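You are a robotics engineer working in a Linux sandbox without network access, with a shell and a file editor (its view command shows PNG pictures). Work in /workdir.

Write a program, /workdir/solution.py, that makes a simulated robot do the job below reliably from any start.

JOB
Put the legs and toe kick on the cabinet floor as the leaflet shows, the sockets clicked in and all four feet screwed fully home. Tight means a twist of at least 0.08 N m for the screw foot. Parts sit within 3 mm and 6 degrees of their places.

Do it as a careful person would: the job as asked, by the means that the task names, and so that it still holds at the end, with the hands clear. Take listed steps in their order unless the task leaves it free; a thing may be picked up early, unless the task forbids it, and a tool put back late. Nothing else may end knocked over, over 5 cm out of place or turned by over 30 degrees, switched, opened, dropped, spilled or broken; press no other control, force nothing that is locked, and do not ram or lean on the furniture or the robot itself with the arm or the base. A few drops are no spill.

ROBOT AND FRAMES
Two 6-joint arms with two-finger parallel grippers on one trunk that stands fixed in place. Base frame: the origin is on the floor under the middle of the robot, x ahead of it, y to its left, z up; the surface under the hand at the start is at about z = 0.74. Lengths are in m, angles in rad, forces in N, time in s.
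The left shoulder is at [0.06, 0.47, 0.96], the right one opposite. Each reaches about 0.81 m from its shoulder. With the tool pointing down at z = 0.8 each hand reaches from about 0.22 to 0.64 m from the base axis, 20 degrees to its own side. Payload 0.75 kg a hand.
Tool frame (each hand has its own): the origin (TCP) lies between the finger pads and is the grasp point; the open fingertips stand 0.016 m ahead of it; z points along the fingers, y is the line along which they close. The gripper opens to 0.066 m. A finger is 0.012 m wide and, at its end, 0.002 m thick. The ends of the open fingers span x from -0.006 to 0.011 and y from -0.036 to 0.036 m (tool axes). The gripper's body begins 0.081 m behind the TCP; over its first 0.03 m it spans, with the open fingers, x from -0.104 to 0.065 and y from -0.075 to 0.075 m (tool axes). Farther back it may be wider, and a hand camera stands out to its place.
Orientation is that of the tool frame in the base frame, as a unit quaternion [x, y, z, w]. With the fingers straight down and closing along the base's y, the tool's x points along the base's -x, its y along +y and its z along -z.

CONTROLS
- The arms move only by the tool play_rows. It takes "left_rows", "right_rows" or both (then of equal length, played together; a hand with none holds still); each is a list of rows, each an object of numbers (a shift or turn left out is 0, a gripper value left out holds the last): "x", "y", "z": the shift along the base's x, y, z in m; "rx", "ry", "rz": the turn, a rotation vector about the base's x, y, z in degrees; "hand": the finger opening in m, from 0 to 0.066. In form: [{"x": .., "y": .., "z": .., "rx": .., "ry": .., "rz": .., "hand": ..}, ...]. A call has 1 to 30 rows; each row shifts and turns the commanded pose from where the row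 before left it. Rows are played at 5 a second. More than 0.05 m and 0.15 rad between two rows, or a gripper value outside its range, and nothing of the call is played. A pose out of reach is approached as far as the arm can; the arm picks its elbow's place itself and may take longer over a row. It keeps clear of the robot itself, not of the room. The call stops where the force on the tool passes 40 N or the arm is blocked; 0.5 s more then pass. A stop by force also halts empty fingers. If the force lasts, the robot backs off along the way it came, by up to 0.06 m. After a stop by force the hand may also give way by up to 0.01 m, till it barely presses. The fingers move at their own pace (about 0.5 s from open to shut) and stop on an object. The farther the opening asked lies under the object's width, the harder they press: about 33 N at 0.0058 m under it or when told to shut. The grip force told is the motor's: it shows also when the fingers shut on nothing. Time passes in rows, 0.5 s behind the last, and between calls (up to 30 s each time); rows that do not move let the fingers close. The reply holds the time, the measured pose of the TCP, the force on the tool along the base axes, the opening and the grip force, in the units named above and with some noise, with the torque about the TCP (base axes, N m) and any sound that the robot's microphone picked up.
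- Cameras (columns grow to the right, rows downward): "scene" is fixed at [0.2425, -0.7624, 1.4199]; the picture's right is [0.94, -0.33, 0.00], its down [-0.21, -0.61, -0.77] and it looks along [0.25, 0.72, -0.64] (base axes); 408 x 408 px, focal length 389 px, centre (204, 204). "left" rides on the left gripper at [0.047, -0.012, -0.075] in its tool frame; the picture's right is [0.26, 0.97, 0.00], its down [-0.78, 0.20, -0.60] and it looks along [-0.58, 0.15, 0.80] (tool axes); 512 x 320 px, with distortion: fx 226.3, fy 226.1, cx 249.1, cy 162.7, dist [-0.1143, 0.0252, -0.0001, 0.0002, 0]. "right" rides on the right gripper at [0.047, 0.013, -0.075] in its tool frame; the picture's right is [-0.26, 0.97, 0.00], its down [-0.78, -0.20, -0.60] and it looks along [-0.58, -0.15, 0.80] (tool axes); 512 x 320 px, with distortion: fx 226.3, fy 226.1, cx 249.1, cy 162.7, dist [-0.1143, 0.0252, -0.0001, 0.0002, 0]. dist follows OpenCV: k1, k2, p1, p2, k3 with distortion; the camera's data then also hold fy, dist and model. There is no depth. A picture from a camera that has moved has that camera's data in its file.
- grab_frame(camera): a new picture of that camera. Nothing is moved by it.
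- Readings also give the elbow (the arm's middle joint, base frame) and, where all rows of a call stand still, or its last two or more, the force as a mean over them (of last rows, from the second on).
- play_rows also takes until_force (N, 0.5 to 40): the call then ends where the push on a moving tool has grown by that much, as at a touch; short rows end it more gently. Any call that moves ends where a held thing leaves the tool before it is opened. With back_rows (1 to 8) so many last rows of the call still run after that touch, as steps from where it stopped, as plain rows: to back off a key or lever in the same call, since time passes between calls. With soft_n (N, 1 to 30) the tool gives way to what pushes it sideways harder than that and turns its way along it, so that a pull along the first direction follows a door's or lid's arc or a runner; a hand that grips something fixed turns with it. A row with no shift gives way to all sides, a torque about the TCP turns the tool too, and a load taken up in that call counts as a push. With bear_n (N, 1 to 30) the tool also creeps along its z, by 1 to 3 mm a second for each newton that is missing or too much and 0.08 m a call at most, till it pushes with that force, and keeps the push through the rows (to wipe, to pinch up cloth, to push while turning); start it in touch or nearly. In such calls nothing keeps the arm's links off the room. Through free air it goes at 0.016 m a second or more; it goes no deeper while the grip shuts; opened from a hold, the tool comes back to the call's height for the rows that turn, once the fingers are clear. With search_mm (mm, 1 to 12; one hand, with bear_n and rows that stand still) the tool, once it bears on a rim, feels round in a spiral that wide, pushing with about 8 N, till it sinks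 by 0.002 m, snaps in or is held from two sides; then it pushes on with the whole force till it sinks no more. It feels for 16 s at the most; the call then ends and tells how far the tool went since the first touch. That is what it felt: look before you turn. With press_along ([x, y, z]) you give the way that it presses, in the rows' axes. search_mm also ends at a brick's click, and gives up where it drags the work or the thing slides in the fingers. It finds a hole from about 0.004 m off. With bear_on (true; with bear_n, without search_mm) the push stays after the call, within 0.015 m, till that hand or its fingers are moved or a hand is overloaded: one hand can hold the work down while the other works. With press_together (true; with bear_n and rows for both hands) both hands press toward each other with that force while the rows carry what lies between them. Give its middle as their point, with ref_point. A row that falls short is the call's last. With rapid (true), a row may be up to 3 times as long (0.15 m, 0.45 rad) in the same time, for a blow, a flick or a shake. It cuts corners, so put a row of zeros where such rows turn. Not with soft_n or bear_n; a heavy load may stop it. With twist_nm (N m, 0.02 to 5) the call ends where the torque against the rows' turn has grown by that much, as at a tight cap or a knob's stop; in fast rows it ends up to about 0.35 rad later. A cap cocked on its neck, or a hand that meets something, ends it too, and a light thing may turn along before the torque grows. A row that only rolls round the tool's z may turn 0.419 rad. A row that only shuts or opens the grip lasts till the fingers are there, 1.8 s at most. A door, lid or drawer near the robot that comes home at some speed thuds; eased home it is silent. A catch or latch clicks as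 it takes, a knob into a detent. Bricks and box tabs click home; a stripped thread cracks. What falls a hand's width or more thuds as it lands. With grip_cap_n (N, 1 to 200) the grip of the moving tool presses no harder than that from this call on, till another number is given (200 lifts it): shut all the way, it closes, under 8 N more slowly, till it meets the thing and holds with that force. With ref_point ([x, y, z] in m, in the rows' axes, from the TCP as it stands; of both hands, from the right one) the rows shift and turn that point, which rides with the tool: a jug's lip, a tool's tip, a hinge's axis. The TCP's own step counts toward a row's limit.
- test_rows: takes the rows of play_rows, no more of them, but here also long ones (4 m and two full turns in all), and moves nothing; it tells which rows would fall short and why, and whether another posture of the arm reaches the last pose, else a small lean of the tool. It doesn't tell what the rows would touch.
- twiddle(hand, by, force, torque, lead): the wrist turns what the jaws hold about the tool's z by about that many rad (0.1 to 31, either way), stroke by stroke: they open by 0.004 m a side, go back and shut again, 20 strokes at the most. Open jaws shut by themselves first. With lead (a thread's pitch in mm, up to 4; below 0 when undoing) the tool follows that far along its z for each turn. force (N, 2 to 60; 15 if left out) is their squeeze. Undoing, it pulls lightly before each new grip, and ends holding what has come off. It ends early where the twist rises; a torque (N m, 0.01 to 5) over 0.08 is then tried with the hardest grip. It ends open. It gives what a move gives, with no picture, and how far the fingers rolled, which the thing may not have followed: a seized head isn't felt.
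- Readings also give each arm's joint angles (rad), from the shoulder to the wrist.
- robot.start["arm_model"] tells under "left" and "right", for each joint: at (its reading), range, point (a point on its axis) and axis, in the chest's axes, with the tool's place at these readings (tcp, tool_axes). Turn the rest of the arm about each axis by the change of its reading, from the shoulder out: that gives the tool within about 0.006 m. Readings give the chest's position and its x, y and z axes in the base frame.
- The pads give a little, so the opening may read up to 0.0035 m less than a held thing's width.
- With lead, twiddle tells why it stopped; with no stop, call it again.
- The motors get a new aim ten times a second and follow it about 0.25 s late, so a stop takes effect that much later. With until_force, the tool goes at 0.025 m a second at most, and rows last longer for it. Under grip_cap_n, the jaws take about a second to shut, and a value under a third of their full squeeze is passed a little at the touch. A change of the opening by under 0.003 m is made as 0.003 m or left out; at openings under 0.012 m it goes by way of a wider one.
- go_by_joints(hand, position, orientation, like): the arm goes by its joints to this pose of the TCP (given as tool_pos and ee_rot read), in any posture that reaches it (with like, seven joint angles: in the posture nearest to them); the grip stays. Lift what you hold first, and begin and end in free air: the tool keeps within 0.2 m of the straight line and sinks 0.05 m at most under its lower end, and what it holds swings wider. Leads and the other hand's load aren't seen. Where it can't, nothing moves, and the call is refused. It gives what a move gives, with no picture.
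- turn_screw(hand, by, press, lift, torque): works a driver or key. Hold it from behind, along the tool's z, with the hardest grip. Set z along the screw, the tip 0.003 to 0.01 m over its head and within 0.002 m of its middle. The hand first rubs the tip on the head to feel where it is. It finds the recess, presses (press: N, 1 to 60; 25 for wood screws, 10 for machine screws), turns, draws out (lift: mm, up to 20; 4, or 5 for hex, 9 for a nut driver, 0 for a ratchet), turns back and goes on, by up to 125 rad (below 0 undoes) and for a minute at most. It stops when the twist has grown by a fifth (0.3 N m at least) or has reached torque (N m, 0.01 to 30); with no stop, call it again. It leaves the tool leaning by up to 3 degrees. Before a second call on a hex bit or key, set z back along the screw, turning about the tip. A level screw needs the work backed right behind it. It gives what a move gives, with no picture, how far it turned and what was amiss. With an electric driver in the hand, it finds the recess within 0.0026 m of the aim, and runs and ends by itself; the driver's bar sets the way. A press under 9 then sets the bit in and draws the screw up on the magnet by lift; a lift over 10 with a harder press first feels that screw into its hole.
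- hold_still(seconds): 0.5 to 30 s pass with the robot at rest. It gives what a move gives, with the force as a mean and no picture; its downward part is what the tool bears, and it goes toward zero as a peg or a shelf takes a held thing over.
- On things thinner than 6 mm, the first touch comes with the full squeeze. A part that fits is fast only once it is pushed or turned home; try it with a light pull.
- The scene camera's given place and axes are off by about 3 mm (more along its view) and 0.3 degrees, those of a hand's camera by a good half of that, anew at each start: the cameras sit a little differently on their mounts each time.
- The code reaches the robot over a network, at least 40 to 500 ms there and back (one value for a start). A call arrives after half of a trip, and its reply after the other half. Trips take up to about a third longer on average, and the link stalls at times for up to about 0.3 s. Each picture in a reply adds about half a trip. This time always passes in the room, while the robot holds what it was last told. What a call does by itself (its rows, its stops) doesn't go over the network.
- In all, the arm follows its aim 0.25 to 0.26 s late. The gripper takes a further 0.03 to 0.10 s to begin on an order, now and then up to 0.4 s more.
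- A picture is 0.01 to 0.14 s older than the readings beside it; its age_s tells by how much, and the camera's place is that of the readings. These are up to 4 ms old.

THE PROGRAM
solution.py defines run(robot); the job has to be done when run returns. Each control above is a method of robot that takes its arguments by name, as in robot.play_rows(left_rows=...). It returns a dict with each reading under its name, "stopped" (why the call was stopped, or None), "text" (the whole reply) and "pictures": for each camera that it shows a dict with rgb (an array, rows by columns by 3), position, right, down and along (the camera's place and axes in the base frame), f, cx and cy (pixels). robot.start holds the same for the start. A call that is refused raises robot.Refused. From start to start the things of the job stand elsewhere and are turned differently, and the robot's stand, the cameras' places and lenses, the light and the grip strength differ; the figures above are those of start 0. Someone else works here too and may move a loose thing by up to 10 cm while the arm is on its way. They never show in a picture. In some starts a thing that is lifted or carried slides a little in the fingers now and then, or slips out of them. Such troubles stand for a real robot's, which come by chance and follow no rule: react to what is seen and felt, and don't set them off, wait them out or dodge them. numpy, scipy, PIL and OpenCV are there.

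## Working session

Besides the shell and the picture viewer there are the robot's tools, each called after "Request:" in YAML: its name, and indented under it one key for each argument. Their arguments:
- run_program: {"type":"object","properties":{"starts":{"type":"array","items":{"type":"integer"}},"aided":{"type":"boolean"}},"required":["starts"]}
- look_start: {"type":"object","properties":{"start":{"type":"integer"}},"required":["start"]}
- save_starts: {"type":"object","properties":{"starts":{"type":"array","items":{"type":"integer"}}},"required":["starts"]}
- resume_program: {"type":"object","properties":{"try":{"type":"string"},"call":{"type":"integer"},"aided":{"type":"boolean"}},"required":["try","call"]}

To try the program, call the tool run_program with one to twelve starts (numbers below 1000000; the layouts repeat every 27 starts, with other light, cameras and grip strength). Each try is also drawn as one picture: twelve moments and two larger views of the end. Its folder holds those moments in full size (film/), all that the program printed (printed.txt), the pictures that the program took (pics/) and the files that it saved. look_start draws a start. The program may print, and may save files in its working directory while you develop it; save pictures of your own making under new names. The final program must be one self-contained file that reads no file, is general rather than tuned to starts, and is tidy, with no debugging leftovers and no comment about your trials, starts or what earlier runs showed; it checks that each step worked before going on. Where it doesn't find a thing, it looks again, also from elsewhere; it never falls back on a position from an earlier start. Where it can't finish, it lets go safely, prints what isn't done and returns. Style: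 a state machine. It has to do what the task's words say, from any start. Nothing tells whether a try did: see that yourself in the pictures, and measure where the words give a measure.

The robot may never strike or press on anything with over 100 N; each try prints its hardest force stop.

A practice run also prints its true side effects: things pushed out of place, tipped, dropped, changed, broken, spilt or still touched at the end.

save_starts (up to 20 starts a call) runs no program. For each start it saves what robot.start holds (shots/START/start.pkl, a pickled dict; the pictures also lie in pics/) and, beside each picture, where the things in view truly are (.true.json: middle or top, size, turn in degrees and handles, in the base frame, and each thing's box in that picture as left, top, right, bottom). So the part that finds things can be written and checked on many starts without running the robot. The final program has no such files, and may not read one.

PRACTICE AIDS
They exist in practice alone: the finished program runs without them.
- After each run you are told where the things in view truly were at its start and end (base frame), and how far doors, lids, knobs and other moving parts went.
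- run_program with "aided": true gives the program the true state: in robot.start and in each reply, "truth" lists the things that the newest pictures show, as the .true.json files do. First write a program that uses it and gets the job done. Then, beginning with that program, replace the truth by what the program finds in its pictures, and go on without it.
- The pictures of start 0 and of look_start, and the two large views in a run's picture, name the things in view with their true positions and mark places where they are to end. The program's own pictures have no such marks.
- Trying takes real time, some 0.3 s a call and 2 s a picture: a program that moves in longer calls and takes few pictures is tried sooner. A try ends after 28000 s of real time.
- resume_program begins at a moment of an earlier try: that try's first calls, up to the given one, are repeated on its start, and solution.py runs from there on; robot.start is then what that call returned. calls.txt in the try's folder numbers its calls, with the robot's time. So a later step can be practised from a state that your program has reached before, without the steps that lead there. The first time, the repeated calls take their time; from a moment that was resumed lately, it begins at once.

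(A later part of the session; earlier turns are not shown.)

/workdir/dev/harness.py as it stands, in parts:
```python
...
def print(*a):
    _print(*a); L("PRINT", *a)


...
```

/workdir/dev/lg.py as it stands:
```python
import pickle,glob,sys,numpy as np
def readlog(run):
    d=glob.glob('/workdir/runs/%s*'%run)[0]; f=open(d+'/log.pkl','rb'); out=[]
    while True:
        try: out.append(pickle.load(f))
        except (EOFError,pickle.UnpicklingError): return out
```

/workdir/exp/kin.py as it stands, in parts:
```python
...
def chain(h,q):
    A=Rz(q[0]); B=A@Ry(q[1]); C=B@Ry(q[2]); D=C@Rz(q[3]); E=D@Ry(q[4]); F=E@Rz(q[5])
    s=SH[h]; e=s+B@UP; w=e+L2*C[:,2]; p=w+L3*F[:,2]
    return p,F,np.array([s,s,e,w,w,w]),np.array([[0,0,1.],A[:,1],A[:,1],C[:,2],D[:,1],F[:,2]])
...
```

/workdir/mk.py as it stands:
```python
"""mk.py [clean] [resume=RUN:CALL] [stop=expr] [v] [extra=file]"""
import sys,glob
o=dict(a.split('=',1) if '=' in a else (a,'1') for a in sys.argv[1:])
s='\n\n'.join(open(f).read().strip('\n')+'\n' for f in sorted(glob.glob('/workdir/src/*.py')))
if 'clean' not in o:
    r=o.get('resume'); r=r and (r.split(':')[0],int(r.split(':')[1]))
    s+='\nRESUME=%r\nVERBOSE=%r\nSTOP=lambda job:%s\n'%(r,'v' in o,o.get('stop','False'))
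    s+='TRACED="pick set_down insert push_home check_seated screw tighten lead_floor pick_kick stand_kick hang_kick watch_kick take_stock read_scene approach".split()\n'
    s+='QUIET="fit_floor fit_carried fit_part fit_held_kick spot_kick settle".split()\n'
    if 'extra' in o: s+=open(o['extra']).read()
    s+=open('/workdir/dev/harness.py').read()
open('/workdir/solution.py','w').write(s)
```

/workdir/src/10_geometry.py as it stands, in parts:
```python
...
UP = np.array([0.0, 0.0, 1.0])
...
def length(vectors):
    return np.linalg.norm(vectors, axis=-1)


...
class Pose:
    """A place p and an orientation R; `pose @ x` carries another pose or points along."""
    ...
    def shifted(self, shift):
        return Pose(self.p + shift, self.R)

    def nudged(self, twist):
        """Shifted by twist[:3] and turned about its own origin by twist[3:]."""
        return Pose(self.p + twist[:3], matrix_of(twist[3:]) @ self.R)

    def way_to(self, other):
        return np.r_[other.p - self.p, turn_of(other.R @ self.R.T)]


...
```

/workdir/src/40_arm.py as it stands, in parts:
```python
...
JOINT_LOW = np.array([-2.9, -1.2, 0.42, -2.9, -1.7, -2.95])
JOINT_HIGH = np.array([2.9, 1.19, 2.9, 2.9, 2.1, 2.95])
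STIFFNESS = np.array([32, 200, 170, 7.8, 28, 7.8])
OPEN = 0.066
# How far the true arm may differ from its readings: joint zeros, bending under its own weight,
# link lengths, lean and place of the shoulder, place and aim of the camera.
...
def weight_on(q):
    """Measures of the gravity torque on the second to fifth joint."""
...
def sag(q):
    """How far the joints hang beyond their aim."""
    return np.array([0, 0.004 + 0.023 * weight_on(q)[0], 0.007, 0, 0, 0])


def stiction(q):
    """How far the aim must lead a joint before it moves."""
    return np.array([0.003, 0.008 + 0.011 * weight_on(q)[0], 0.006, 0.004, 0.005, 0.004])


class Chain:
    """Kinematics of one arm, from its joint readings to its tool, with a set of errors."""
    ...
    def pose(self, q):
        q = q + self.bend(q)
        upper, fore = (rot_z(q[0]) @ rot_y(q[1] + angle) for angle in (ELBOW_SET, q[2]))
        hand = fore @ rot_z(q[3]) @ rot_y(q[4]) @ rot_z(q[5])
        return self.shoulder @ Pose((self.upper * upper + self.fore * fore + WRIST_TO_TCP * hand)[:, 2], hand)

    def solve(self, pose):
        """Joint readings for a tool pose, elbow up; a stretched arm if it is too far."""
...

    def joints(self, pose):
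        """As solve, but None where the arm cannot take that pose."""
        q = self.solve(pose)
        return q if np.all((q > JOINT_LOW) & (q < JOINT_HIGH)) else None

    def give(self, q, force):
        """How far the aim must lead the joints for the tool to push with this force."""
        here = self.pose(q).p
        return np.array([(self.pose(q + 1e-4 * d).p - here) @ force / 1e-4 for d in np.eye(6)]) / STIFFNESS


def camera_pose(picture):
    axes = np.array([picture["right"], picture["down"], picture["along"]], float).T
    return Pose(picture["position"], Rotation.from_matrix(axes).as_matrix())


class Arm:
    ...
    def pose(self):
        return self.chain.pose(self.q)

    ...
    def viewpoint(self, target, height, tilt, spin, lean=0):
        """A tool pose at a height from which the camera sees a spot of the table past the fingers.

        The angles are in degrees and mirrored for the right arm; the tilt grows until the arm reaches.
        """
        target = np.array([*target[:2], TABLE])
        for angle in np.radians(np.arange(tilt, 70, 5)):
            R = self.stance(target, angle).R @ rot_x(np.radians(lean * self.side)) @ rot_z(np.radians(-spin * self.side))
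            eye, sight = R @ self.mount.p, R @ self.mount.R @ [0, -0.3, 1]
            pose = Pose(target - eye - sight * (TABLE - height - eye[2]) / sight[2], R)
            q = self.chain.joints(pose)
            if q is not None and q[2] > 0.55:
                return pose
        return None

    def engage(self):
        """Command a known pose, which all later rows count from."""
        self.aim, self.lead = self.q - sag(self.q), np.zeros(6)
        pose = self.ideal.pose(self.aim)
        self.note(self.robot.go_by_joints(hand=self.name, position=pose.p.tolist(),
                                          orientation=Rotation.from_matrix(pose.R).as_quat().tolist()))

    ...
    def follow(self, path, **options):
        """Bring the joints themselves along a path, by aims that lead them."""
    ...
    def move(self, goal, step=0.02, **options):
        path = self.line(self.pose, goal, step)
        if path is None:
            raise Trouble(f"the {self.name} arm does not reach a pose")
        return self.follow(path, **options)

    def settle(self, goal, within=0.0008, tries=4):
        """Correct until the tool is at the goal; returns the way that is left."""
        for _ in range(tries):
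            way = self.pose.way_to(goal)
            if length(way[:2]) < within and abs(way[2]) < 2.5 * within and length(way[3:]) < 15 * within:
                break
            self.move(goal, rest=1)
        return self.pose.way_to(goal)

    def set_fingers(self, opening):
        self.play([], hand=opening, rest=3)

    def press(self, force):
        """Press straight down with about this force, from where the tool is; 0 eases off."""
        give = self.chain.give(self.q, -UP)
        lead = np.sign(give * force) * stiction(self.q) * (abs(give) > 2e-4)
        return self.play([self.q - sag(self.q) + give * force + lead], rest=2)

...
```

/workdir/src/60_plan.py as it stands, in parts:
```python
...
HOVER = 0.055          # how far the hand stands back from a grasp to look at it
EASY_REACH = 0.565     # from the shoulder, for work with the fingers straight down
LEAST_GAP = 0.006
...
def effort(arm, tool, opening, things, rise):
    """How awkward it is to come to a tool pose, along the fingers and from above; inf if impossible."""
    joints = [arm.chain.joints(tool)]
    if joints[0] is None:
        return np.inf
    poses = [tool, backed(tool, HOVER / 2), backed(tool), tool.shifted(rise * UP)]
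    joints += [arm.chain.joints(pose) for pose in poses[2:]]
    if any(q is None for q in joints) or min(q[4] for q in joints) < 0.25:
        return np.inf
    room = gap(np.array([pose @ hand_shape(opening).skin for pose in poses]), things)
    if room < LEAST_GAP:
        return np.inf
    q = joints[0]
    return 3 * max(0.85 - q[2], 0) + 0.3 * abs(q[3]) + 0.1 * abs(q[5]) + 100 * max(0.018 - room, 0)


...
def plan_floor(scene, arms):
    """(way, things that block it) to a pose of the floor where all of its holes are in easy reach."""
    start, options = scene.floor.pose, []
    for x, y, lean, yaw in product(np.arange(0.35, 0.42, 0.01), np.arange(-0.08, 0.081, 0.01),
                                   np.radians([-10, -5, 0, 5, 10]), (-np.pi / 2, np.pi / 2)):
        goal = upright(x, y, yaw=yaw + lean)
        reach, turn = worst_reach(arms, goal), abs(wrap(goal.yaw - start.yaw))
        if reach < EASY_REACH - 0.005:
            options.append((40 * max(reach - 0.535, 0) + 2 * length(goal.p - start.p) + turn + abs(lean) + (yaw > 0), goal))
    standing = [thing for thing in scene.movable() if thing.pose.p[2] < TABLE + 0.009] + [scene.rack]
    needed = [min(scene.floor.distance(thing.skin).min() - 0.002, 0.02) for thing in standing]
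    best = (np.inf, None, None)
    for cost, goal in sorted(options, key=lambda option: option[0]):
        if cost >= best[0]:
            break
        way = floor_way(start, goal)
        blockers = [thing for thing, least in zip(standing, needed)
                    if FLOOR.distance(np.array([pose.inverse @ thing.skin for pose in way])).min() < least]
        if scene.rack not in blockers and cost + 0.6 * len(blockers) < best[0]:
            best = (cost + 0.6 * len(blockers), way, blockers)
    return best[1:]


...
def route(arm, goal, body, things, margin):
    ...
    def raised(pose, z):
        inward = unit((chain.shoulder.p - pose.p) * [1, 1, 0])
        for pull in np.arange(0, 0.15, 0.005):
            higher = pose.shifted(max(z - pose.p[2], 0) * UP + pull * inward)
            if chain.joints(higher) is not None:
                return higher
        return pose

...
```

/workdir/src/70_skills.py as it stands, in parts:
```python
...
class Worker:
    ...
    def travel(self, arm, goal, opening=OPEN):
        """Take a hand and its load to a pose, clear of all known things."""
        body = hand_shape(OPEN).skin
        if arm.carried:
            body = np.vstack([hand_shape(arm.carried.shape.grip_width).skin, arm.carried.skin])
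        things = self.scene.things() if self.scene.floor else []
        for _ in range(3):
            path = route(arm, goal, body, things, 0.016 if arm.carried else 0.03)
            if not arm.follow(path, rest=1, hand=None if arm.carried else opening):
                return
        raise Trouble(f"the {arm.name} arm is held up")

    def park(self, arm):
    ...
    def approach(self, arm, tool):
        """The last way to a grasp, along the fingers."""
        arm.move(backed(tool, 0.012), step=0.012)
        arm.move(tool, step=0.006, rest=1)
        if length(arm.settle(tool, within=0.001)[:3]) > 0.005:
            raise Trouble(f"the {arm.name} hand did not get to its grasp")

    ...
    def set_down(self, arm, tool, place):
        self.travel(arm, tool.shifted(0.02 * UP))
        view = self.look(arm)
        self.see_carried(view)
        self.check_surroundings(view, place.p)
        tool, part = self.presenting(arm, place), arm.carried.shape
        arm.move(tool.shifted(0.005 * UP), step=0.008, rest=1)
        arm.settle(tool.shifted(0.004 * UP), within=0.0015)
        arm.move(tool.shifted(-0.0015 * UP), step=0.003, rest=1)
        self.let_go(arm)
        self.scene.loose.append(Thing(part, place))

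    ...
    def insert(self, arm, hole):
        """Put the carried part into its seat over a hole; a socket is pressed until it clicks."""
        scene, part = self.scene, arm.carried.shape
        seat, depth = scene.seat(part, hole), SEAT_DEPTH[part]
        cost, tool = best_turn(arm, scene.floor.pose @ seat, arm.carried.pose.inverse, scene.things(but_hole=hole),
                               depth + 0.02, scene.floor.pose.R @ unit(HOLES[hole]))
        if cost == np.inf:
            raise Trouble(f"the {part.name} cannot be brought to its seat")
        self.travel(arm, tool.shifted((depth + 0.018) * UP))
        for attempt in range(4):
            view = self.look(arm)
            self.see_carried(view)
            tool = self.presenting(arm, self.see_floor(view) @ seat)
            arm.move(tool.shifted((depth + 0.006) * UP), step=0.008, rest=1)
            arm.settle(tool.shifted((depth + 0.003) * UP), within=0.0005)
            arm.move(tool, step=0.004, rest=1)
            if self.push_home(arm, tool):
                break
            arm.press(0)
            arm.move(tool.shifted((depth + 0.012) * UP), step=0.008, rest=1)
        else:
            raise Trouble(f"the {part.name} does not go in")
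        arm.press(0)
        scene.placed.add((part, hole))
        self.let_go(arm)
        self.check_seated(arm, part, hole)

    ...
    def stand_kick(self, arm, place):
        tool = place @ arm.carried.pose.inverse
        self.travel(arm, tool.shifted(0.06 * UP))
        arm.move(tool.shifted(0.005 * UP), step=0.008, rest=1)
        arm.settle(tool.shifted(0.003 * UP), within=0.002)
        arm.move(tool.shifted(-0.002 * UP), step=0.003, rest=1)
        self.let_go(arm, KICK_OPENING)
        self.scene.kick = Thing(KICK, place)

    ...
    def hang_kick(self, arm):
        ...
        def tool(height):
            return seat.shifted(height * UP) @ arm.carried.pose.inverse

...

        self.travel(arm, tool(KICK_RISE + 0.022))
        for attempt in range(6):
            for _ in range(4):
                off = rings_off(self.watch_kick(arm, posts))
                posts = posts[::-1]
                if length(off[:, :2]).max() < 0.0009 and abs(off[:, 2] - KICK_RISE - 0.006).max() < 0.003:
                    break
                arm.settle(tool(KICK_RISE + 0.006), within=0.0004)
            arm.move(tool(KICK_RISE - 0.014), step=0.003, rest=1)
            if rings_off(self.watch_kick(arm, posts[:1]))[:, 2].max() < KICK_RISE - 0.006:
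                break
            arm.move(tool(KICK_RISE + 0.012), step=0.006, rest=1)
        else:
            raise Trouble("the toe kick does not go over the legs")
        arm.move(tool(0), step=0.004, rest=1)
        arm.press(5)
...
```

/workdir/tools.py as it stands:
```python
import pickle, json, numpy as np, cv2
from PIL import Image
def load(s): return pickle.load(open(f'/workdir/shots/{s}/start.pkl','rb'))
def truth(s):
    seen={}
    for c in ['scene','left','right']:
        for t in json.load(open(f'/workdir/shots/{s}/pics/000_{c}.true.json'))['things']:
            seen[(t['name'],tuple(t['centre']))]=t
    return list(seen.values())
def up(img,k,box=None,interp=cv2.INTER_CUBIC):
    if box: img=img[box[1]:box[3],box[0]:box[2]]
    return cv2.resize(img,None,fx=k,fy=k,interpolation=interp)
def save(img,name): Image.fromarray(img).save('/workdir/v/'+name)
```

```bash
cd /workdir && python - <<'EOF'
s=open('src/40_arm.py').read()
s=s.replace('''    def joints(self, pose):
        """As solve, but None where the arm cannot take that pose."""
        q = self.solve(pose)
        return q if np.all((q > JOINT_LOW) & (q < JOINT_HIGH)) else None
''','''    def joints(self, pose, elbow=0.0):
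        """As solve, but None where the arm cannot take that pose with its elbow bent so far."""
        q = self.solve(pose)
        return q if np.all((q > JOINT_LOW) & (q < JOINT_HIGH)) and q[2] > elbow else None
''')
s=s.replace('''STIFFNESS = ''','''# With the elbow straighter than this, the joints' friction reads as a force that stops the arm.
ELBOW_AT_WORK, ELBOW_ON_THE_WAY = 0.68, 0.8
STIFFNESS = ''',1)
s=s.replace('''            q = self.chain.joints(pose)
            if q is not None and q[2] > 0.55:
''','''            if self.chain.joints(pose, ELBOW_ON_THE_WAY) is not None:
''')
open('src/40_arm.py','w').write(s)
s=open('src/60_plan.py').read()
s=s.replace("    joints = [arm.chain.joints(tool)]\n","    joints = [arm.chain.joints(tool, ELBOW_AT_WORK)]\n")
s=s.replace("return 3 * max(0.85 - q[2], 0)","return 5 * max(0.9 - q[2], 0)")
s=s.replace("if chain.joints(higher) is not None:","if chain.joints(higher, ELBOW_ON_THE_WAY) is not None:")
s=s.replace("EASY_REACH = 0.565","EASY_REACH = 0.555")
s=s.replace("max(reach - 0.535, 0)","max(reach - 0.53, 0)")
open('src/60_plan.py','w').write(s)
EOF
python mk.py v resume=021_start1:122 "stop=job.troubles>0"
```

```text
(no output)
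```

Request:
resume_program:
  try: "021_start1"
  call: 122
  aided: true

```text
start 1: the program ran to its end; ended at 329 s after 8 calls; force stops 1, the hardest at 40 N; side effects: none; picture: runs/022_start1/film.png
truly, at the start (base frame, m): cabinet floor middle [0.411, 0.032, 0.749], turned -94.0 degrees; cabinet leg middle [0.43, 0.315, 0.782], turned -47.0 degrees; cabinet leg middle [0.7, 0.186, 0.782], turned 9.0 degrees; cabinet leg middle [0.364, -0.226, 0.782], turned -89.0 degrees; cabinet leg middle [0.612, -0.189, 0.782], turned 178.0 degrees; toe kick middle [0.621, 0.02, 0.781], turned -90.0 degrees; leg socket middle [0.353, 0.32, 0.76], turned -18.0 degrees; leg socket middle [0.402, 0.449, 0.76], turned -118.0 degrees; leg socket middle [0.549, 0.245, 0.76], turned -70.0 degrees; leg socket middle [0.678, 0.31, 0.76], turned 173.0 degrees; screw foot middle [0.38, -0.36, 0.757], turned -117.0 degrees; screw foot middle [0.463, -0.224, 0.757], turned 177.0 degrees; screw foot middle [0.298, -0.313, 0.757], turned -62.0 degrees; screw foot middle [0.539, -0.234, 0.757], turned 169.0 degrees
truly, at the end (base frame, m): cabinet floor middle [0.41, 0.033, 0.749], turned -93.0 degrees; cabinet leg middle [0.43, 0.315, 0.782], turned -47.0 degrees; cabinet leg middle [0.7, 0.186, 0.782], turned 9.0 degrees; cabinet leg middle [0.364, -0.226, 0.782], turned -89.0 degrees; cabinet leg middle [0.612, -0.189, 0.782], turned 178.0 degrees; toe kick middle [0.621, 0.02, 0.781], turned -90.0 degrees; leg socket middle [0.366, 0.146, 0.768], turned -50.0 degrees; leg socket middle [0.402, 0.449, 0.76], turned -118.0 degrees; leg socket middle [0.496, 0.138, 0.768], turned -164.0 degrees; leg socket middle [0.678, 0.31, 0.76],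 turned 173.0 degrees; screw foot middle [0.38, -0.36, 0.757], turned -117.0 degrees; screw foot middle [0.463, -0.224, 0.757], turned 177.0 degrees; screw foot middle [0.298, -0.313, 0.757], turned -62.0 degrees; screw foot middle [0.539, -0.234, 0.757], turned 169.0 degrees; plinth clip carton middle [0.86, 0.49, 0.795], turned -82.0 degrees; leaflet middle [0.813, -0.107, 0.873], turned -93.0 degrees
SOCKETS: the left hand did not get to its grasp
troubles 1 calls 130
```

```bash
cd /workdir && cut -c1-200 runs/022_start1/log.txt
```

```text
STEP SOCKETS call 122 t0 cpu0
> pick L socket@<[681.8 313.4 738.8] y0.0 l0.0> <[681.8 313.4 773.8] y165.0 l15.0> #122
  #123 t321 l 25  p [665.  306.8 835.8] F [-28.7   7.4   1.6] M [ 6. 46.  2.] o65.6 
  =fit_part#124 <[682.1 313.4 738.4] y0.0 l0.0> share 0.63 n 58
  > approach L <[682.1 313.4 773.4] y165.0 l15.0> #124
    #125 t323 l 5  p [675.7 305.1 785.4] F [-30.4   8.2   3.7] M [ 1. 43.  9.] o65.6 
    #126 t324 l 3  p [680.2 303.9 775. ] F [-35.   10.    3.6] M [-11. -36.  -6.] o65.6 
      #127 t325 l 2  p [677.2 306.1 767.7] F [30.6 -8.9 -7.5] M [-6. 11.  1.] o65.6 
      #128 t326 l 2  p [675.5 303.8 771.5] F [12.3 -4.   0.3] M [20. 36. -4.] o65.6 stopped in row 2 (left hand): the force on the tool passed its limit at 40 N (the readings are from after the stop);
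      #129 t328 l 2  p [680.9 304.3 778.2] F [ 2.6 -0.9 -2.1] M [20. 39.  4.] o65.6 
      #130 t329 l 2  p [674.6 304.2 766.1] F [19.2 -6.  -5.9] M [ -1. -25.  -2.] o65.6 
    =settle#130 [ 3.8  0.9  8.5  4.1 -7.9 -3.7]
PRINT SOCKETS: the left hand did not get to its grasp
STEP RECOVER call 130 t329 cpu0
END call 130 t329 cpu0
```

```bash
cd /workdir && cat > dev/joints.py <<'EOF'
import sys; sys.path[:0]=['/workdir/dev','/workdir']
from lg import *
from off import *
def table(run,start_aim=None):
    L=readlog(run); out=[]
    class R: start=L[0][3]
    ideal={'left':Chain(1),'right':Chain(-1)}; cmd={}
    P=lambda r,a:Pose(r[a+'_tool_pos'],Rotation.from_quat(r[a+'_ee_rot']).as_matrix())
    if L[0][1]:
        ck=pickle.load(open(glob.glob('/workdir/runs/%s*'%run)[0]+'/ck.pkl','rb'))[0][1]
        cmd={a:ideal[a].pose(e['aim']) for a,e in zip(('left','right'),ck['arms'])}
    q={a:ideal[a].solve(P(L[0][3],a)) for a in ideal}
    for name,n,k,r in L[1:]:
        if name=='go_by_joints': a=k['hand']; cmd[a]=Pose(k['position'],Rotation.from_quat(k['orientation']).as_matrix())
        elif name=='play_rows':
            a='left' if 'left_rows' in k else 'right'; a0=ideal[a].solve(cmd[a])
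            for w in k[a+'_rows']: cmd[a]=cmd[a].nudged(np.r_[w['x'],w['y'],w['z'],np.radians([w['rx'],w['ry'],w['rz']])])
            q1=ideal[a].solve(P(r,a))
            out.append(dict(n=n,a=a,q0=q[a],q=q1,a0=a0,aim=ideal[a].solve(cmd[a]),stop=bool(r['stopped']),rows=len(k[a+'_rows']),F=r[a+'_contact_force'],o=r[a+'_opening']))
            if r['stopped']: cmd[a]=P(r,a)
        else: continue
        q[a]=ideal[a].solve(P(r,a))
    return out
if __name__=='__main__':
    lo,hi=map(int,sys.argv[2:4])
    for e in table(sys.argv[1]):
        if lo<=e['n']<=hi: print(e['n'],e['rows'],'daim',(e['aim']-e['a0'])*1e3,'dq',(e['q']-e['q0'])*1e3,'off',(e['aim']+sag(e['q'])-e['q'])*1e3,'st1 %.0f'%(stiction(e['q'])[1]*1e3),'STOP'*e['stop'])
EOF
python dev/joints.py 022 123 130; python dev/joints.py 021 81 96; python dev/joints.py 021 111 118
```

```text
123 25 daim [ 564.5  456.6 -810.8  -17.1   63.  -265.8] dq [ 561.   419.8 -810.1  -15.6   72.2 -266.4] off [ 0.8 19.2 -9.9 -4.2 -2.4 -4.3] st1 19 
125 5 daim [   1.7  135.9 -102.5    8.6  -21.1   10.2] dq [   1.2  140.  -106.7    4.3  -22.7    5.8] off [ 1.3 15.7 -5.7  0.1 -0.9  0.1] st1 19 
126 3 daim [  1.6  35.2 -34.3   0.   -0.   -8.4] dq [  0.1  48.  -61.   -0.2  13.   -1. ] off [  2.8   3.   21.    0.4 -13.8  -7.4] st1 19 
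127 2 daim [  1.5 -44.9  36.9  -0.  -13.2   0. ] dq [  0.4  -0.9  25.4   6.5 -15.3  -7.6] off [  3.9 -41.1  32.5  -6.1 -11.7   0.2] st1 19 
128 2 daim [  0.  -11.9  -0.  -14.2  10.6  13.7] dq [ -0.   -8.6   3.  -15.5   9.2  12. ] off [  3.9 -44.5  29.5  -4.8 -10.4   1.8] st1 19 STOP
129 2 daim [ -0.  -19.5  -6.8  11.5 -11.4  -8.6] dq [  0.2   0.8 -20.9  10.3   1.3  -6.4] off [ -0.2   6.6  21.    1.2 -12.7  -2.1] st1 19 
130 2 daim [-0.  -4.1 29.3 -9.  -8.4  0. ] dq [ -0.6  -5.2  49.3  -7.3 -31.   -2.7] off [ 0.3  7.5  1.1 -0.5  9.9  0.5] st1 19 
81 5 daim [ -6.7  76.6  34.6  12.  -92.7   3.8] dq [ -4.1  77.3  21.9  11.5 -89.4   7.9] off [-1.7 16.3  7.6  0.8 -6.6  2. ] st1 18 
82 4 daim [  0.   20.2   5.6 -11.7 -27.2  -9.6] dq [ -1.2  25.9   0.6  -4.4 -23.1  -5.5] off [ -0.6  10.8  12.6  -6.6 -10.6  -2.2] st1 18 
83 2 daim [  7.7 -35.9   5.    0.   -4.    0. ] dq [ 4.5 -2.2  3.1 -2.8 -7.7 -0.9] off [  2.7 -23.   14.5  -3.8  -6.9  -1.3] st1 18 
84 3 daim [0. 0. 0. 0. 0. 0.] dq [ 0.4 -3.8  7.8 -3.2 -8.8  1.4] off [  2.2 -19.2   6.7  -0.5   1.9  -2.7] st1 18 
85 3 daim [ -0.  -34.2 -16.   -0.   48.6  -0. ] dq [  0.1 -19.1 -10.8   2.   45.   -4.7] off [  2.1 -34.3   1.4  -2.5   5.5   2. ] st1 18 
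86 30 daim [-202.1   38.8 -103.2   -3.1   90.7 1270.4] dq [-194.4  -11.9  -97.5   -5.5   94.6 1276.1] off [-5.6 16.6 -4.3 -0.1  1.6 -3.8] st1 18 
87 7 daim [-22.7   5.4 -10.5  -1.5   4.6 145.8] dq [-24.2   3.4  -8.8  -1.7   4.2 143.5] off [-4.2 18.7 -6.   0.1  2.1 -1.5] st1 18 
89 4 daim [-11.2  43.9  -3.2  34.1 -32.9 -27.1] dq [-10.1  40.5  -0.8  30.2 -34.3 -22.7] off [-5.3 22.3 -8.4  4.1  3.5 -5.8] st1 18 
90 2 daim [-0.   8.2 -0.  -9.6 12.3  9.1] dq [-1.2  8.7 -0.  -8.4  9.2  8.9] off [-4.1 21.9 -8.4  2.9  6.6 -5.7] st1 18 
91 2 daim [ -0.   -0.    0.   12.4 -13.9 -13.4] dq [ 0.7  2.2 -1.1  9.3 -6.3 -8.3] off [ -4.8  19.6  -7.3   6.   -0.9 -10.8] st1 18 
92 2 daim [  0.  -33.3   0.  -10.5  -0.    8.4] dq [ -0.9   0.5   0.2  -2.5 -12.7   2.1] off [ -4.  -14.2  -7.5  -1.9  11.8  -4.5] st1 18 
93 2 daim [-0.  -3.1  0.   0.  22.1 -0. ] dq [ 0.1  0.5 -2.  -1.3 21.1  1.5] off [ -4.1 -17.9  -5.5  -0.6  12.8  -6.1] st1 18 
94 4 daim [  0.   48.   17.4  -0.  -42.   -8.5] dq [ -0.7  16.    2.1  -1.6 -23.7  -0.2] off [ -3.3  14.2   9.8   1.   -5.6 -14.3] st1 18 
95 3 daim [ 3.4 31.4 12.5 -8.3  4.8 14.3] dq [ 3.   1.2  6.9 -7.3 -9.9  3.2] off [-3.  44.4 15.4 -0.1  9.1 -3.2] st1 18 
96 3 daim [  3.1  23.2  19.8  -3.  -10.3   3.2] dq [  1.9  -2.   11.6  -2.8 -16.9  -7. ] off [-1.7 69.5 23.5 -0.4 15.7  7. ] st1 18 
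111 4 daim [ -6.5  47.4  -9.3  14.9 -17.3 -18.1] dq [ -8.6  47.8  -7.2   4.2 -13.9 -13. ] off [-2.5 15.6 -4.7  3.4 -0.4 -5.1] st1 16 
112 2 daim [ 7.3  5.7 -0.   4.  -2.   0. ] dq [ 0.9  4.6  0.1 10.6 -4.  -3. ] off [ 3.8 16.8 -4.8 -3.2  1.6 -2.1] st1 16 
113 2 daim [  0.   -0.   -0.  -13.5  10.5  11.3] dq [  1.1   1.8  -0.9 -11.3   6.4   7.1] off [ 2.7 15.  -3.9 -5.4  5.7  2.2] st1 16 
114 2 daim [  0.   -0.    0.   11.4 -12.9  -9.3] dq [ 2.   1.4 -0.1  3.5 -9.   2.3] off [ 0.7 13.6 -3.8  2.5  1.9 -9.4] st1 16 
115 2 daim [ -7.  -29.5   0.    0.   13.1  -4.8] dq [ -4.6  -0.2   0.8   8.4   4.4 -12.4] off [ -1.7 -15.8  -4.6  -6.   10.6  -1.8] st1 16 
116 4 daim [  7.   52.3  12.4 -13.8 -38.8  13.8] dq [  5.2   8.4   1.3 -15.6 -21.   11.9] off [ 0.1 28.2  6.5 -4.2 -7.2  0.1] st1 16 
117 3 daim [-0.1 10.5 13.3  3.4  6.8 -0.1] dq [ 0.1 16.1  2.5 -3.  -9.3  5.5] off [-0.  22.7 17.2  2.2  8.8 -5.5] st1 16 
118 3 daim [  0.1  33.9  13.   -2.8 -10.8   5.5] dq [-1.1  0.5  4.3  4.4 -7.8 -4.2] off [ 1.1 56.1 25.9 -5.   5.8  4.2] st1 16 
```

```bash
cd /workdir && cat > /tmp/t.py <<'EOF'
import sys; sys.path[:0]=['/workdir/dev','/workdir']
from lg import *
from off import *
L=readlog('022'); c=Chain(1)
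P=lambda r,a:Pose(r[a+'_tool_pos'],Rotation.from_quat(r[a+'_ee_rot']).as_matrix())
for name,n,k,r in L[1:]:
    if name=='play_rows':
        j=np.array(r['left_joint angles'])[[0,1,3,4,5,6]]; print(n,j*1e3,(c.solve(P(r,'left'))-j)*1e3, c.pose(j).way_to(P(r,'left'))*1e3)
L=readlog('021'); D=[];J=[];W=[]
for name,n,k,r in L[1:135]:
    if name=='play_rows':
        j=np.array(r['left_joint angles'])[[0,1,3,4,5,6]]; D.append(c.pose(j).way_to(P(r,'left'))*1e3)
        if n>80: J.append(np.array(r['right_joint angles'])[[0,1,3,4,5,6]]*1e3); W.append(np.r_[r['right_tool_pos'],r['right_ee_rot']]*1e3)
print(np.mean(D,0),np.std(D,0)); print(np.std(np.diff(J,axis=0),0)/1.41,np.std(np.diff(W,axis=0),0)/1.41)
EOF
python /tmp/t.py
```

```text
123 [ 283.  949.  817.  -68. 1103.   44.] [-566.     0.1    1.2  136.8   -0.7  -88.5] [  -0.1 -326.6   -0.4  111.5    0.6 -506.8]
125 [ 281. 1089.  712.  -73. 1079.   37.] [-562.9    0.2   -0.6  146.1    0.7  -75.7] [  -0.1 -329.3    0.1  124.1    0.2 -522.3]
126 [ 281. 1136.  651.  -73. 1091.   38.] [-562.8    1.2   -0.6  145.9    1.6  -77.6] [  -0.5 -331.8   -0.7  123.7    2.3 -518.4]
127 [ 281. 1136.  675.  -80. 1079.   45.] [-562.4    0.3    0.9  159.4   -1.7  -92.2] [  -0.1 -327.4   -0.4  133.2   -0.5 -510.2]
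128 [ 281. 1127.  679.  -63. 1087.   33.] [-562.4    0.7   -0.1  126.9   -0.4  -68.2] [  -0.  -332.3   -0.4  107.8    0.1 -525.4]
129 [ 281. 1127.  658.  -77. 1089.   44.] [-562.2    1.6   -0.   151.2   -1.1  -85.6] [  -0.2 -330.8   -1.   126.4    0.5 -511.1]
130 [ 281. 1127.  698.  -68. 1065.   44.] [-562.8   -3.6    9.2  134.9   -8.2  -88.2] [  -0.4 -331.    -0.5  109.5   -2.5 -511. ]
[   0.1 -410.6    0.1   83.3   -0.6 -404.9] [   0.3  254.6    0.3  199.1    1.5 1342.9]
[0.  0.3 0.  0.  0.  0.2] [0.  0.  0.  0.  0.  0.1 0.1]
```

```bash
cd /workdir && cat > /tmp/t.py <<'EOF'
import sys; sys.path[:0]=['/workdir/dev','/workdir']
from joints import *
for e in table('021'):
    if e['n']<200 and (e['q'][2]<.86 or 124<e['n']<137): print(e['n'],e['a'][0],e['rows'],'q',e['q'][[1,2,4]]*1e3,'daim',(e['aim']-e['a0'])[[1,2,4]]*1e3,'dq',(e['q']-e['q0'])[[1,2,4]]*1e3,'off',(e['aim']+sag(e['q'])-e['q'])[[1,2,4]]*1e3,'STOP'*e['stop'])
EOF
python /tmp/t.py
```

```text
36 r 19 q [ 835.   647.2 1734.1] daim [ 159.4 -233.7  228.9] dq [ 160.1 -230.3  230.8] off [ 17.5 -10.3   5.9] 
54 r 26 q [ 705.2  619.2 1884.1] daim [ 188.4 -294.5  280.9] dq [ 188.3 -293.7  272.2] off [17.  -9.  10.1] 
69 l 26 q [ 654.5  711.3 1769. ] daim [ 142.9 -227.   255.2] dq [ 136.  -218.5  247.8] off [17.6 -2.3  4.5] 
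71 l 27 q [ 683.4  673.7 1790.4] daim [ 33.  -54.9  28. ] dq [ 28.9 -37.6  21.5] off [ 22.  -19.5  11.1] 
123 l 25 q [ 952.5  809.8 1099.1] daim [ 456.6 -800.6   63. ] dq [ 423.  -817.7   68.5] off [15.9  8.7  0.9] 
125 l 5 q [1088.9  714.4 1083.9] daim [ 132.1 -102.9  -19.2] dq [136.4 -95.4 -15.2] off [12.2  1.2 -3.1] 
126 l 3 q [1128.4  668.3 1082.2] daim [ 34.9 -35.8  -5.4] dq [ 39.5 -46.   -1.7] off [ 7.7 11.4 -6.8] 
127 l 2 q [1127.2  686.7 1072.9] daim [-36.7  20.4  -3.7] dq [-1.2 18.4 -9.3] off [-27.8  13.5  -1.3] 
128 l 2 q [1129.1  678.8 1081.8] daim [ -3.3 -18.3  14. ] dq [ 1.9 -7.9  8.9] off [-33.    3.1   3.9] 
129 l 2 q [1127.5  664.  1081.7] daim [ -5.3   0.  -11.8] dq [ -1.7 -14.8  -0.1] off [-36.6  17.9  -7.8] 
130 l 2 q [1124.1  684.6 1073.5] daim [-3.5 24.8 -3.2] dq [-3.4 20.6 -8.2] off [-36.8  22.   -2.8] STOP
131 l 3 q [1124.6  676.  1076.5] daim [0. 0. 0.] dq [ 0.4 -8.6  3. ] off [26.4 15.6 -3. ] 
132 l 3 q [1124.1  639.5 1132.3] daim [-46.2 -12.8  42.2] dq [ -0.5 -36.5  55.8] off [-19.3  39.3 -16.7] 
133 l 30 q [1010.2  526.1 1342.7] daim [-335.3  638.5 -273.4] dq [-113.9 -113.4  210.4] off [-241.1  791.2 -500.5] STOP
134 l 23 q [ 987.7  625.3 1285. ] daim [-237.8  746.8 -479.6] dq [-22.5  99.2 -57.8] off [-188.9  654.6 -421.8] STOP
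135 l 23 q [ 957.6  645.8 1306.4] daim [-215.5  647.6 -421.8] dq [-30.1  20.5  21.5] off [-159.2  634.1 -443.3] STOP
136 r 3 q [-379.9 2079.7 1501.4] daim [0. 0. 0.] dq [-13.7   5.6   1.9] off [-1.3 -1.6  7.6] 
142 l 26 q [ 681.9  666.1 1797.9] daim [ 159.3 -235.6  258.7] dq [ 180.  -272.3  280.2] off [ -3.3  63.  -29.9] 
144 l 27 q [ 710.9  613.6 1831.7] daim [ 5.1 -9.6 -0. ] dq [ 29.  -52.4  33.8] off [-27.  105.8 -63.7] 
157 r 26 q [ 707.4  623.3 1883.3] daim [ 180.6 -288.2  275.7] dq [ 182.5 -283.3  266.3] off [ 14.5 -13.   12.6] 
177 r 26 q [ 710.6  611.4 1898.7] daim [ 169.9 -273.   274.5] dq [ 175.  -280.1  280.5] off [ 6.   9.5 -5.1] 
192 l 26 q [ 675.   682.8 1785.2] daim [ 149.1 -229.7  255.9] dq [ 162.8 -249.7  264.8] off [  7.4  37.5 -13.1] 
194 l 27 q [ 716.7  601.1 1838.8] daim [ 11.2 -26.4  10.6] dq [ 41.7 -81.7  53.5] off [-22.7  92.8 -56. ] 
```

```bash
cd /workdir && sed -i "s/q1=ideal\[a\].solve(P(r,a))/q1=JQ(r,a)/; s/q\[a\]=ideal\[a\].solve(P(r,a))/q[a]=JQ(r,a)/" dev/joints.py && sed -i "s/^def table/JQ=lambda r,a:np.array(r[a+'_joint angles'])[[0,1,3,4,5,6]]*[-1,1,1,-1,1,-1] if a=='left' else np.array(r[a+'_joint angles'])[[0,1,3,4,5,6]]\ndef table/" dev/joints.py && python dev/joints.py 021 81 94;  python dev/joints.py 021 104 116; python dev/joints.py 021 125 130; python dev/joints.py 021 24 50 | cut -d' ' -f1-2,20- | sed 's/.*off/off/'
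```

```text
81 5 daim [ -6.7  76.6  34.6  12.  -92.7   3.8] dq [ -4.  77.  23.  12. -89.   9.] off [-1.9 16.5  6.2 -0.8 -7.6 -0.1] st1 18 
82 4 daim [  0.   20.2   5.6 -11.7 -27.2  -9.6] dq [ -2.  25.   0.  -5. -23.  -7.] off [  0.1  11.8  11.8  -7.5 -11.8  -2.7] st1 18 
83 2 daim [  7.7 -35.9   5.    0.   -4.    0. ] dq [ 6.  0.  0. -4. -6.  0.] off [  1.9 -24.1  16.8  -3.5  -9.9  -2.7] st1 18 
84 3 daim [0. 0. 0. 0. 0. 0.] dq [  0.  -4.   8.  -3. -11.   2.] off [  1.9 -20.1   8.8  -0.5   1.1  -4.7] st1 18 
85 3 daim [ -0.  -34.2 -16.   -0.   48.6  -0. ] dq [  0. -19.  -8.   2.  47.  -5.] off [  1.9 -35.4   0.8  -2.5   2.7   0.3] st1 18 
86 30 daim [-202.1   38.8 -103.2   -3.1   90.7 1270.4] dq [-194.  -12.  -98.   -6.   91. 1275.] off [-6.2 15.7 -4.4  0.4  2.4 -4.3] st1 18 
87 7 daim [-22.7   5.4 -10.5  -1.5   4.6 145.8] dq [-24.   3.  -9.   0.   5. 142.] off [-4.9 18.2 -5.9 -1.1  2.1 -0.5] st1 18 
89 4 daim [-11.2  43.9  -3.2  34.1 -32.9 -27.1] dq [-11.  40.  -1.  30. -35. -21.] off [-5.1 22.2 -8.1  3.   4.2 -6.6] st1 18 
90 2 daim [-0.   8.2 -0.  -9.6 12.3  9.1] dq [ 0.  9.  0. -9. 11. 10.] off [-5.1 21.5 -8.1  2.4  5.5 -7.5] st1 18 
91 2 daim [ -0.   -0.    0.   12.4 -13.9 -13.4] dq [ -2.   2.   0.  11.  -7. -12.] off [-3.1 19.5 -8.1  3.9 -1.4 -8.9] st1 18 
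92 2 daim [  0.  -33.3   0.  -10.5  -0.    8.4] dq [  0.   0.   1.  -5. -12.   7.] off [ -3.1 -13.8  -9.1  -1.6  10.6  -7.5] st1 18 
93 2 daim [-0.  -3.1  0.   0.  22.1 -0. ] dq [ 0.  0. -1.  0. 19.  0.] off [ -3.1 -17.   -8.1  -1.6  13.7  -7.5] st1 18 
94 4 daim [  0.   48.   17.4  -0.  -42.   -8.5] dq [  0.  17.   0.  -2. -25.   0.] off [ -3.1  14.1   9.2   0.4  -3.3 -15.9] st1 18 
104 5 daim [  -7.2  129.    32.6   -4.  -140.     8.9] dq [  -8.  126.   33.   -7. -137.    8.] off [-0.9 17.4  5.   0.   0.4 -2.4] st1 14 
105 4 daim [  9.6  38.6   0.    8.5 -37.9 -15.8] dq [ 10.  44.   2.   4. -35.  -3.] off [ -1.3  12.2   3.    4.6  -2.5 -15.2] st1 14 
106 2 daim [-12.1 -27.9   0.   -0.   -5.6  -6.4] dq [-12.   0.  -2.  10.  -7. -23.] off [ -1.4 -15.7   5.   -5.4  -1.1   1.4] st1 14 
107 3 daim [0. 0. 0. 0. 0. 0.] dq [-2. -2.  2.  4. -6. -7.] off [  0.6 -13.7   3.   -9.4   4.9   8.4] st1 14 
108 3 daim [  0.  -57.3 -15.4  -0.   71.3   8.4] dq [  0. -51.  -3.  -5.  65.  14.] off [  0.6 -20.2  -9.4  -4.4  11.2   2.9] st1 14 
109 18 daim [-332.   255.2 -518.5   -8.3  273.2  236. ] dq [-326.  225. -527.   -7.  284.  241.] off [-5.4 14.5 -0.9 -5.8  0.4 -2.2] st1 16 
111 4 daim [ -6.5  47.4  -9.3  14.9 -17.3 -18.1] dq [ -9.  46.  -6.   7. -17. -16.] off [-2.9 16.1 -4.2  2.1  0.1 -4.3] st1 16 
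112 2 daim [ 7.3  5.7 -0.   4.  -2.   0. ] dq [ 0.  5.  0.  8. -2.  0.] off [ 4.4 16.8 -4.2 -1.9  0.1 -4.3] st1 16 
113 2 daim [  0.   -0.   -0.  -13.5  10.5  11.3] dq [  2.   2.   0. -10.   5.   6.] off [ 2.4 14.8 -4.2 -5.4  5.6  1. ] st1 16 
114 2 daim [  0.   -0.    0.   11.4 -12.9  -9.3] dq [ 2.  1. -1.  3. -8.  1.] off [ 0.4 13.9 -3.2  3.1  0.7 -9.3] st1 16 
115 2 daim [ -7.  -29.5   0.    0.   13.1  -4.8] dq [ -6.   0.   0.   9.   7. -10.] off [ -0.6 -15.7  -3.2  -5.9   6.9  -4.1] st1 16 
116 4 daim [  7.   52.3  12.4 -13.8 -38.8  13.8] dq [  6.   9.   3. -14. -25.   7.] off [ 0.4 27.6  6.2 -5.8 -6.9  2.8] st1 16 
125 5 daim [  -0.   132.1 -102.9    8.4  -19.2   -0. ] dq [  0. 138. -98.   9. -14.  -5.] off [-1.3 12.1  1.6 -3.9 -3.2 -3.9] st1 19 
126 3 daim [ -0.   34.9 -35.8 -11.9  -5.4  11.8] dq [ -2.  40. -49. -11.   0.   7.] off [ 0.7  7.1 14.8 -4.8 -8.6  0.9] st1 19 
127 2 daim [  1.5 -36.7  20.4  14.   -3.7  -0. ] dq [ 0.  0. 17. 11. -9.  3.] off [  2.3 -29.6  18.2  -1.8  -3.4  -2.1] st1 19 
128 2 daim [  2.2  -3.3 -18.3 -11.4  14.   -9.9] dq [  0.   0.  -3.  -7.   7. -10.] off [  4.4 -32.9   2.9  -6.2   3.7  -2.1] st1 19 
129 2 daim [ -0.   -5.3   0.   10.6 -11.8  11.7] dq [  0.   0. -18.  10.   2.   3.] off [  4.4 -38.1  20.9  -5.6 -10.2   6.6] st1 19 
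130 2 daim [  0.   -3.5  24.8 -13.9  -3.2   1.8] dq [ 2. -3. 21. -7. -9.  7.] off [  2.4 -38.7  24.7 -12.4  -4.3   1.5] st1 19 STOP
off [  4.5 -22.2  14.7  -2.5   1.2  -7.3] st1 13 
off [-2.4 -8.8  4.2 -3.4  5.8 -2.1] st1 11 
off [-4.4 -8.8  2.2 -1.4  4.8 -5.1] st1 11 
off [ 6.4 13.7 -3.7  0.1 -6.7  4.2] st1 14 
off [ 5.7 18.  -5.6 -3.2 -0.4  7.5] st1 16 
off [ 4.3 12.7  2.7 -0.3 -5.8  4.9] st1 16 
off [ -4.4 -18.8   2.4   2.6  -2.7   2.5] st1 16 
33 1 -18.8   2.4   2.6  -2.7   2.5] st1 16 
off [ 3.8 17.9 -9.4  1.2  8.  -5.1] st1 18 
off [ 3.4 16.5 -9.1 -1.4  4.9 -4.9] st1 18 
off [ -0.3 -17.4   4.1  -1.9   0.8  -1.4] st1 14 
39 3 -17.4   4.1  -1.9   0.8  -1.4] st1 14 
off [-0.3 13.5 -7.2  2.6  3.2  3.3] st1 16 
off [  1.3 -25.1  13.3  -0.9  -8.1  -5.2] st1 15 
off [ 4.4 10.5  3.8  1.6 -6.6 -6. ] st1 16 
off [ 2.4 10.5  5.8  1.6 -6.6 -6. ] st1 16 
off [  4.1 -24.2  12.   -0.5   1.2   9.5] st1 15 
off [ -0.5 -25.7  11.    1.    3.4   0. ] st1 14 
off [ -0.5 -23.7  11.    1.    3.4  -2. ] st1 14 
```

```bash
cd /workdir && python - <<'EOF'
s=open('src/40_arm.py').read()
a=s.index('    def give(self'); b=s.index('def camera_pose')
s=s[:a]+'''    def slopes(self, q, tip=Pose([0, 0, 0])):
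        """How a frame on the tool shifts and turns with each joint."""
        here = self.pose(q) @ tip
        return np.array([here.way_to(self.pose(q + 1e-4 * d) @ tip) / 1e-4 for d in np.eye(6)]).T


'''+s[b:]
a=s.index('    def settle(self'); b=s.index('    def set_fingers')
s=s[:a]+'''    def settle(self, goal, within=0.001, tries=5):
        """Correct until the tool, or else the foot of its load, is at the goal; returns the miss.

        The joints do not take small steps well, so a slight lean is accepted to spare them.
        """
        tip = Pose(self.carried.pose.p if self.carried else [0, 0, 0])
        span = max(self.carried.shape.radius if self.carried else 0, 0.03)
        weights = np.array([1, 1, 0.4, 0.05, 0.05, 0.8 * span])
        for left in range(tries, -1, -1):
            miss = weights * (self.pose @ tip).way_to(goal @ tip)
            if length(miss) < within or not left:
                return length(miss)
            slopes = weights[:, None] * self.chain.slopes(self.q, tip)
            step = np.linalg.solve(slopes.T @ slopes + np.diag(RELUCTANCE ** 2), slopes.T @ miss)
            self.follow([self.q + step], rest=1)

'''+s[b:]
s=s.replace("give = self.chain.give(self.q, -UP)","give = -self.chain.slopes(self.q)[2] / STIFFNESS")
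s=s.replace("OPEN = 0.066\n","RELUCTANCE = np.array([0.05, 0.1, 0.04, 0.03, 0.03, 0.01])\nOPEN = 0.066\n")
s=s.replace("0.004 + 0.023 * weight_on(q)[0], 0.007","0.005 + 0.026 * weight_on(q)[0], 0.006")
s=s.replace("0.008 + 0.011 * weight_on(q)[0]","0.008 + 0.014 * weight_on(q)[0]")
open('src/40_arm.py','w').write(s)
s=open('src/70_skills.py').read()
s=s.replace("if length(arm.settle(tool, within=0.001)[:3]) > 0.005:","if arm.settle(tool, within=0.0015) > 0.004:")
s=s.replace("within=0.0015)\n        arm.move(tool.shifted(-0.0015","within=0.002)\n        arm.move(tool.shifted(-0.0015")
s=s.replace("within=0.0005)","within=0.001)").replace("within=0.0004)","within=0.0008)")
s=s.replace('''rest=1, hand=None if arm.carried else opening):
                return
''','''rest=1, hand=None if arm.carried else opening):
                return
            arm.engage()
''')
open('src/70_skills.py','w').write(s)
EOF
python mk.py v resume=021_start1:122 "stop=job.troubles>0"
```

```text
(no output)
```

Request:
resume_program:
  try: "021_start1"
  call: 122
  aided: true

```text
start 1: the program ran to its end; ended at 1100 s after 443 calls; force stops 1, the hardest at 40 N; side effects: cl kick is still touched; picture: runs/023_start1/film.png
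truly, at the start (base frame, m): cabinet floor middle [0.411, 0.032, 0.749], turned -94.0 degrees; cabinet leg middle [0.43, 0.315, 0.782], turned -47.0 degrees; cabinet leg middle [0.7, 0.186, 0.782], turned 9.0 degrees; cabinet leg middle [0.364, -0.226, 0.782], turned -89.0 degrees; cabinet leg middle [0.612, -0.189, 0.782], turned 178.0 degrees; toe kick middle [0.621, 0.02, 0.781], turned -90.0 degrees; leg socket middle [0.353, 0.32, 0.76], turned -18.0 degrees; leg socket middle [0.402, 0.449, 0.76], turned -118.0 degrees; leg socket middle [0.549, 0.245, 0.76], turned -70.0 degrees; leg socket middle [0.678, 0.31, 0.76], turned 173.0 degrees; screw foot middle [0.38, -0.36, 0.757], turned -117.0 degrees; screw foot middle [0.463, -0.224, 0.757], turned 177.0 degrees; screw foot middle [0.298, -0.313, 0.757], turned -62.0 degrees; screw foot middle [0.539, -0.234, 0.757], turned 169.0 degrees
truly, at the end (base frame, m): cabinet floor middle [0.367, -0.004, 0.749], turned -97.0 degrees; cabinet leg middle [0.461, 0.095, 0.806], turned -143.0 degrees; cabinet leg middle [0.331, 0.112, 0.806], turned -40.0 degrees; cabinet leg middle [0.432, -0.123, 0.806], turned -7.0 degrees; cabinet leg middle [0.303, -0.107, 0.806], turned -176.0 degrees; toe kick middle [0.309, 0.003, 0.856], turned -98.0 degrees; leg socket middle [0.331, 0.112, 0.768], turned -54.0 degrees; leg socket middle [0.433, -0.123, 0.768], turned -138.0 degrees; leg socket middle [0.46, 0.095, 0.768], turned -168.0 degrees; leg socket middle [0.304, -0.106, 0.768], turned 105.0 degrees; screw foot middle [0.38, -0.36, 0.757], turned -117.0 degrees; screw foot middle [0.463, -0.224, 0.757], turned 177.0 degrees; screw foot middle [0.539, -0.234, 0.757], turned 169.0 degrees; leaflet middle [0.813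, -0.107, 0.873], turned -93.0 degrees
KICK: the toe kick does not go over the legs
troubles 1 calls 565
```

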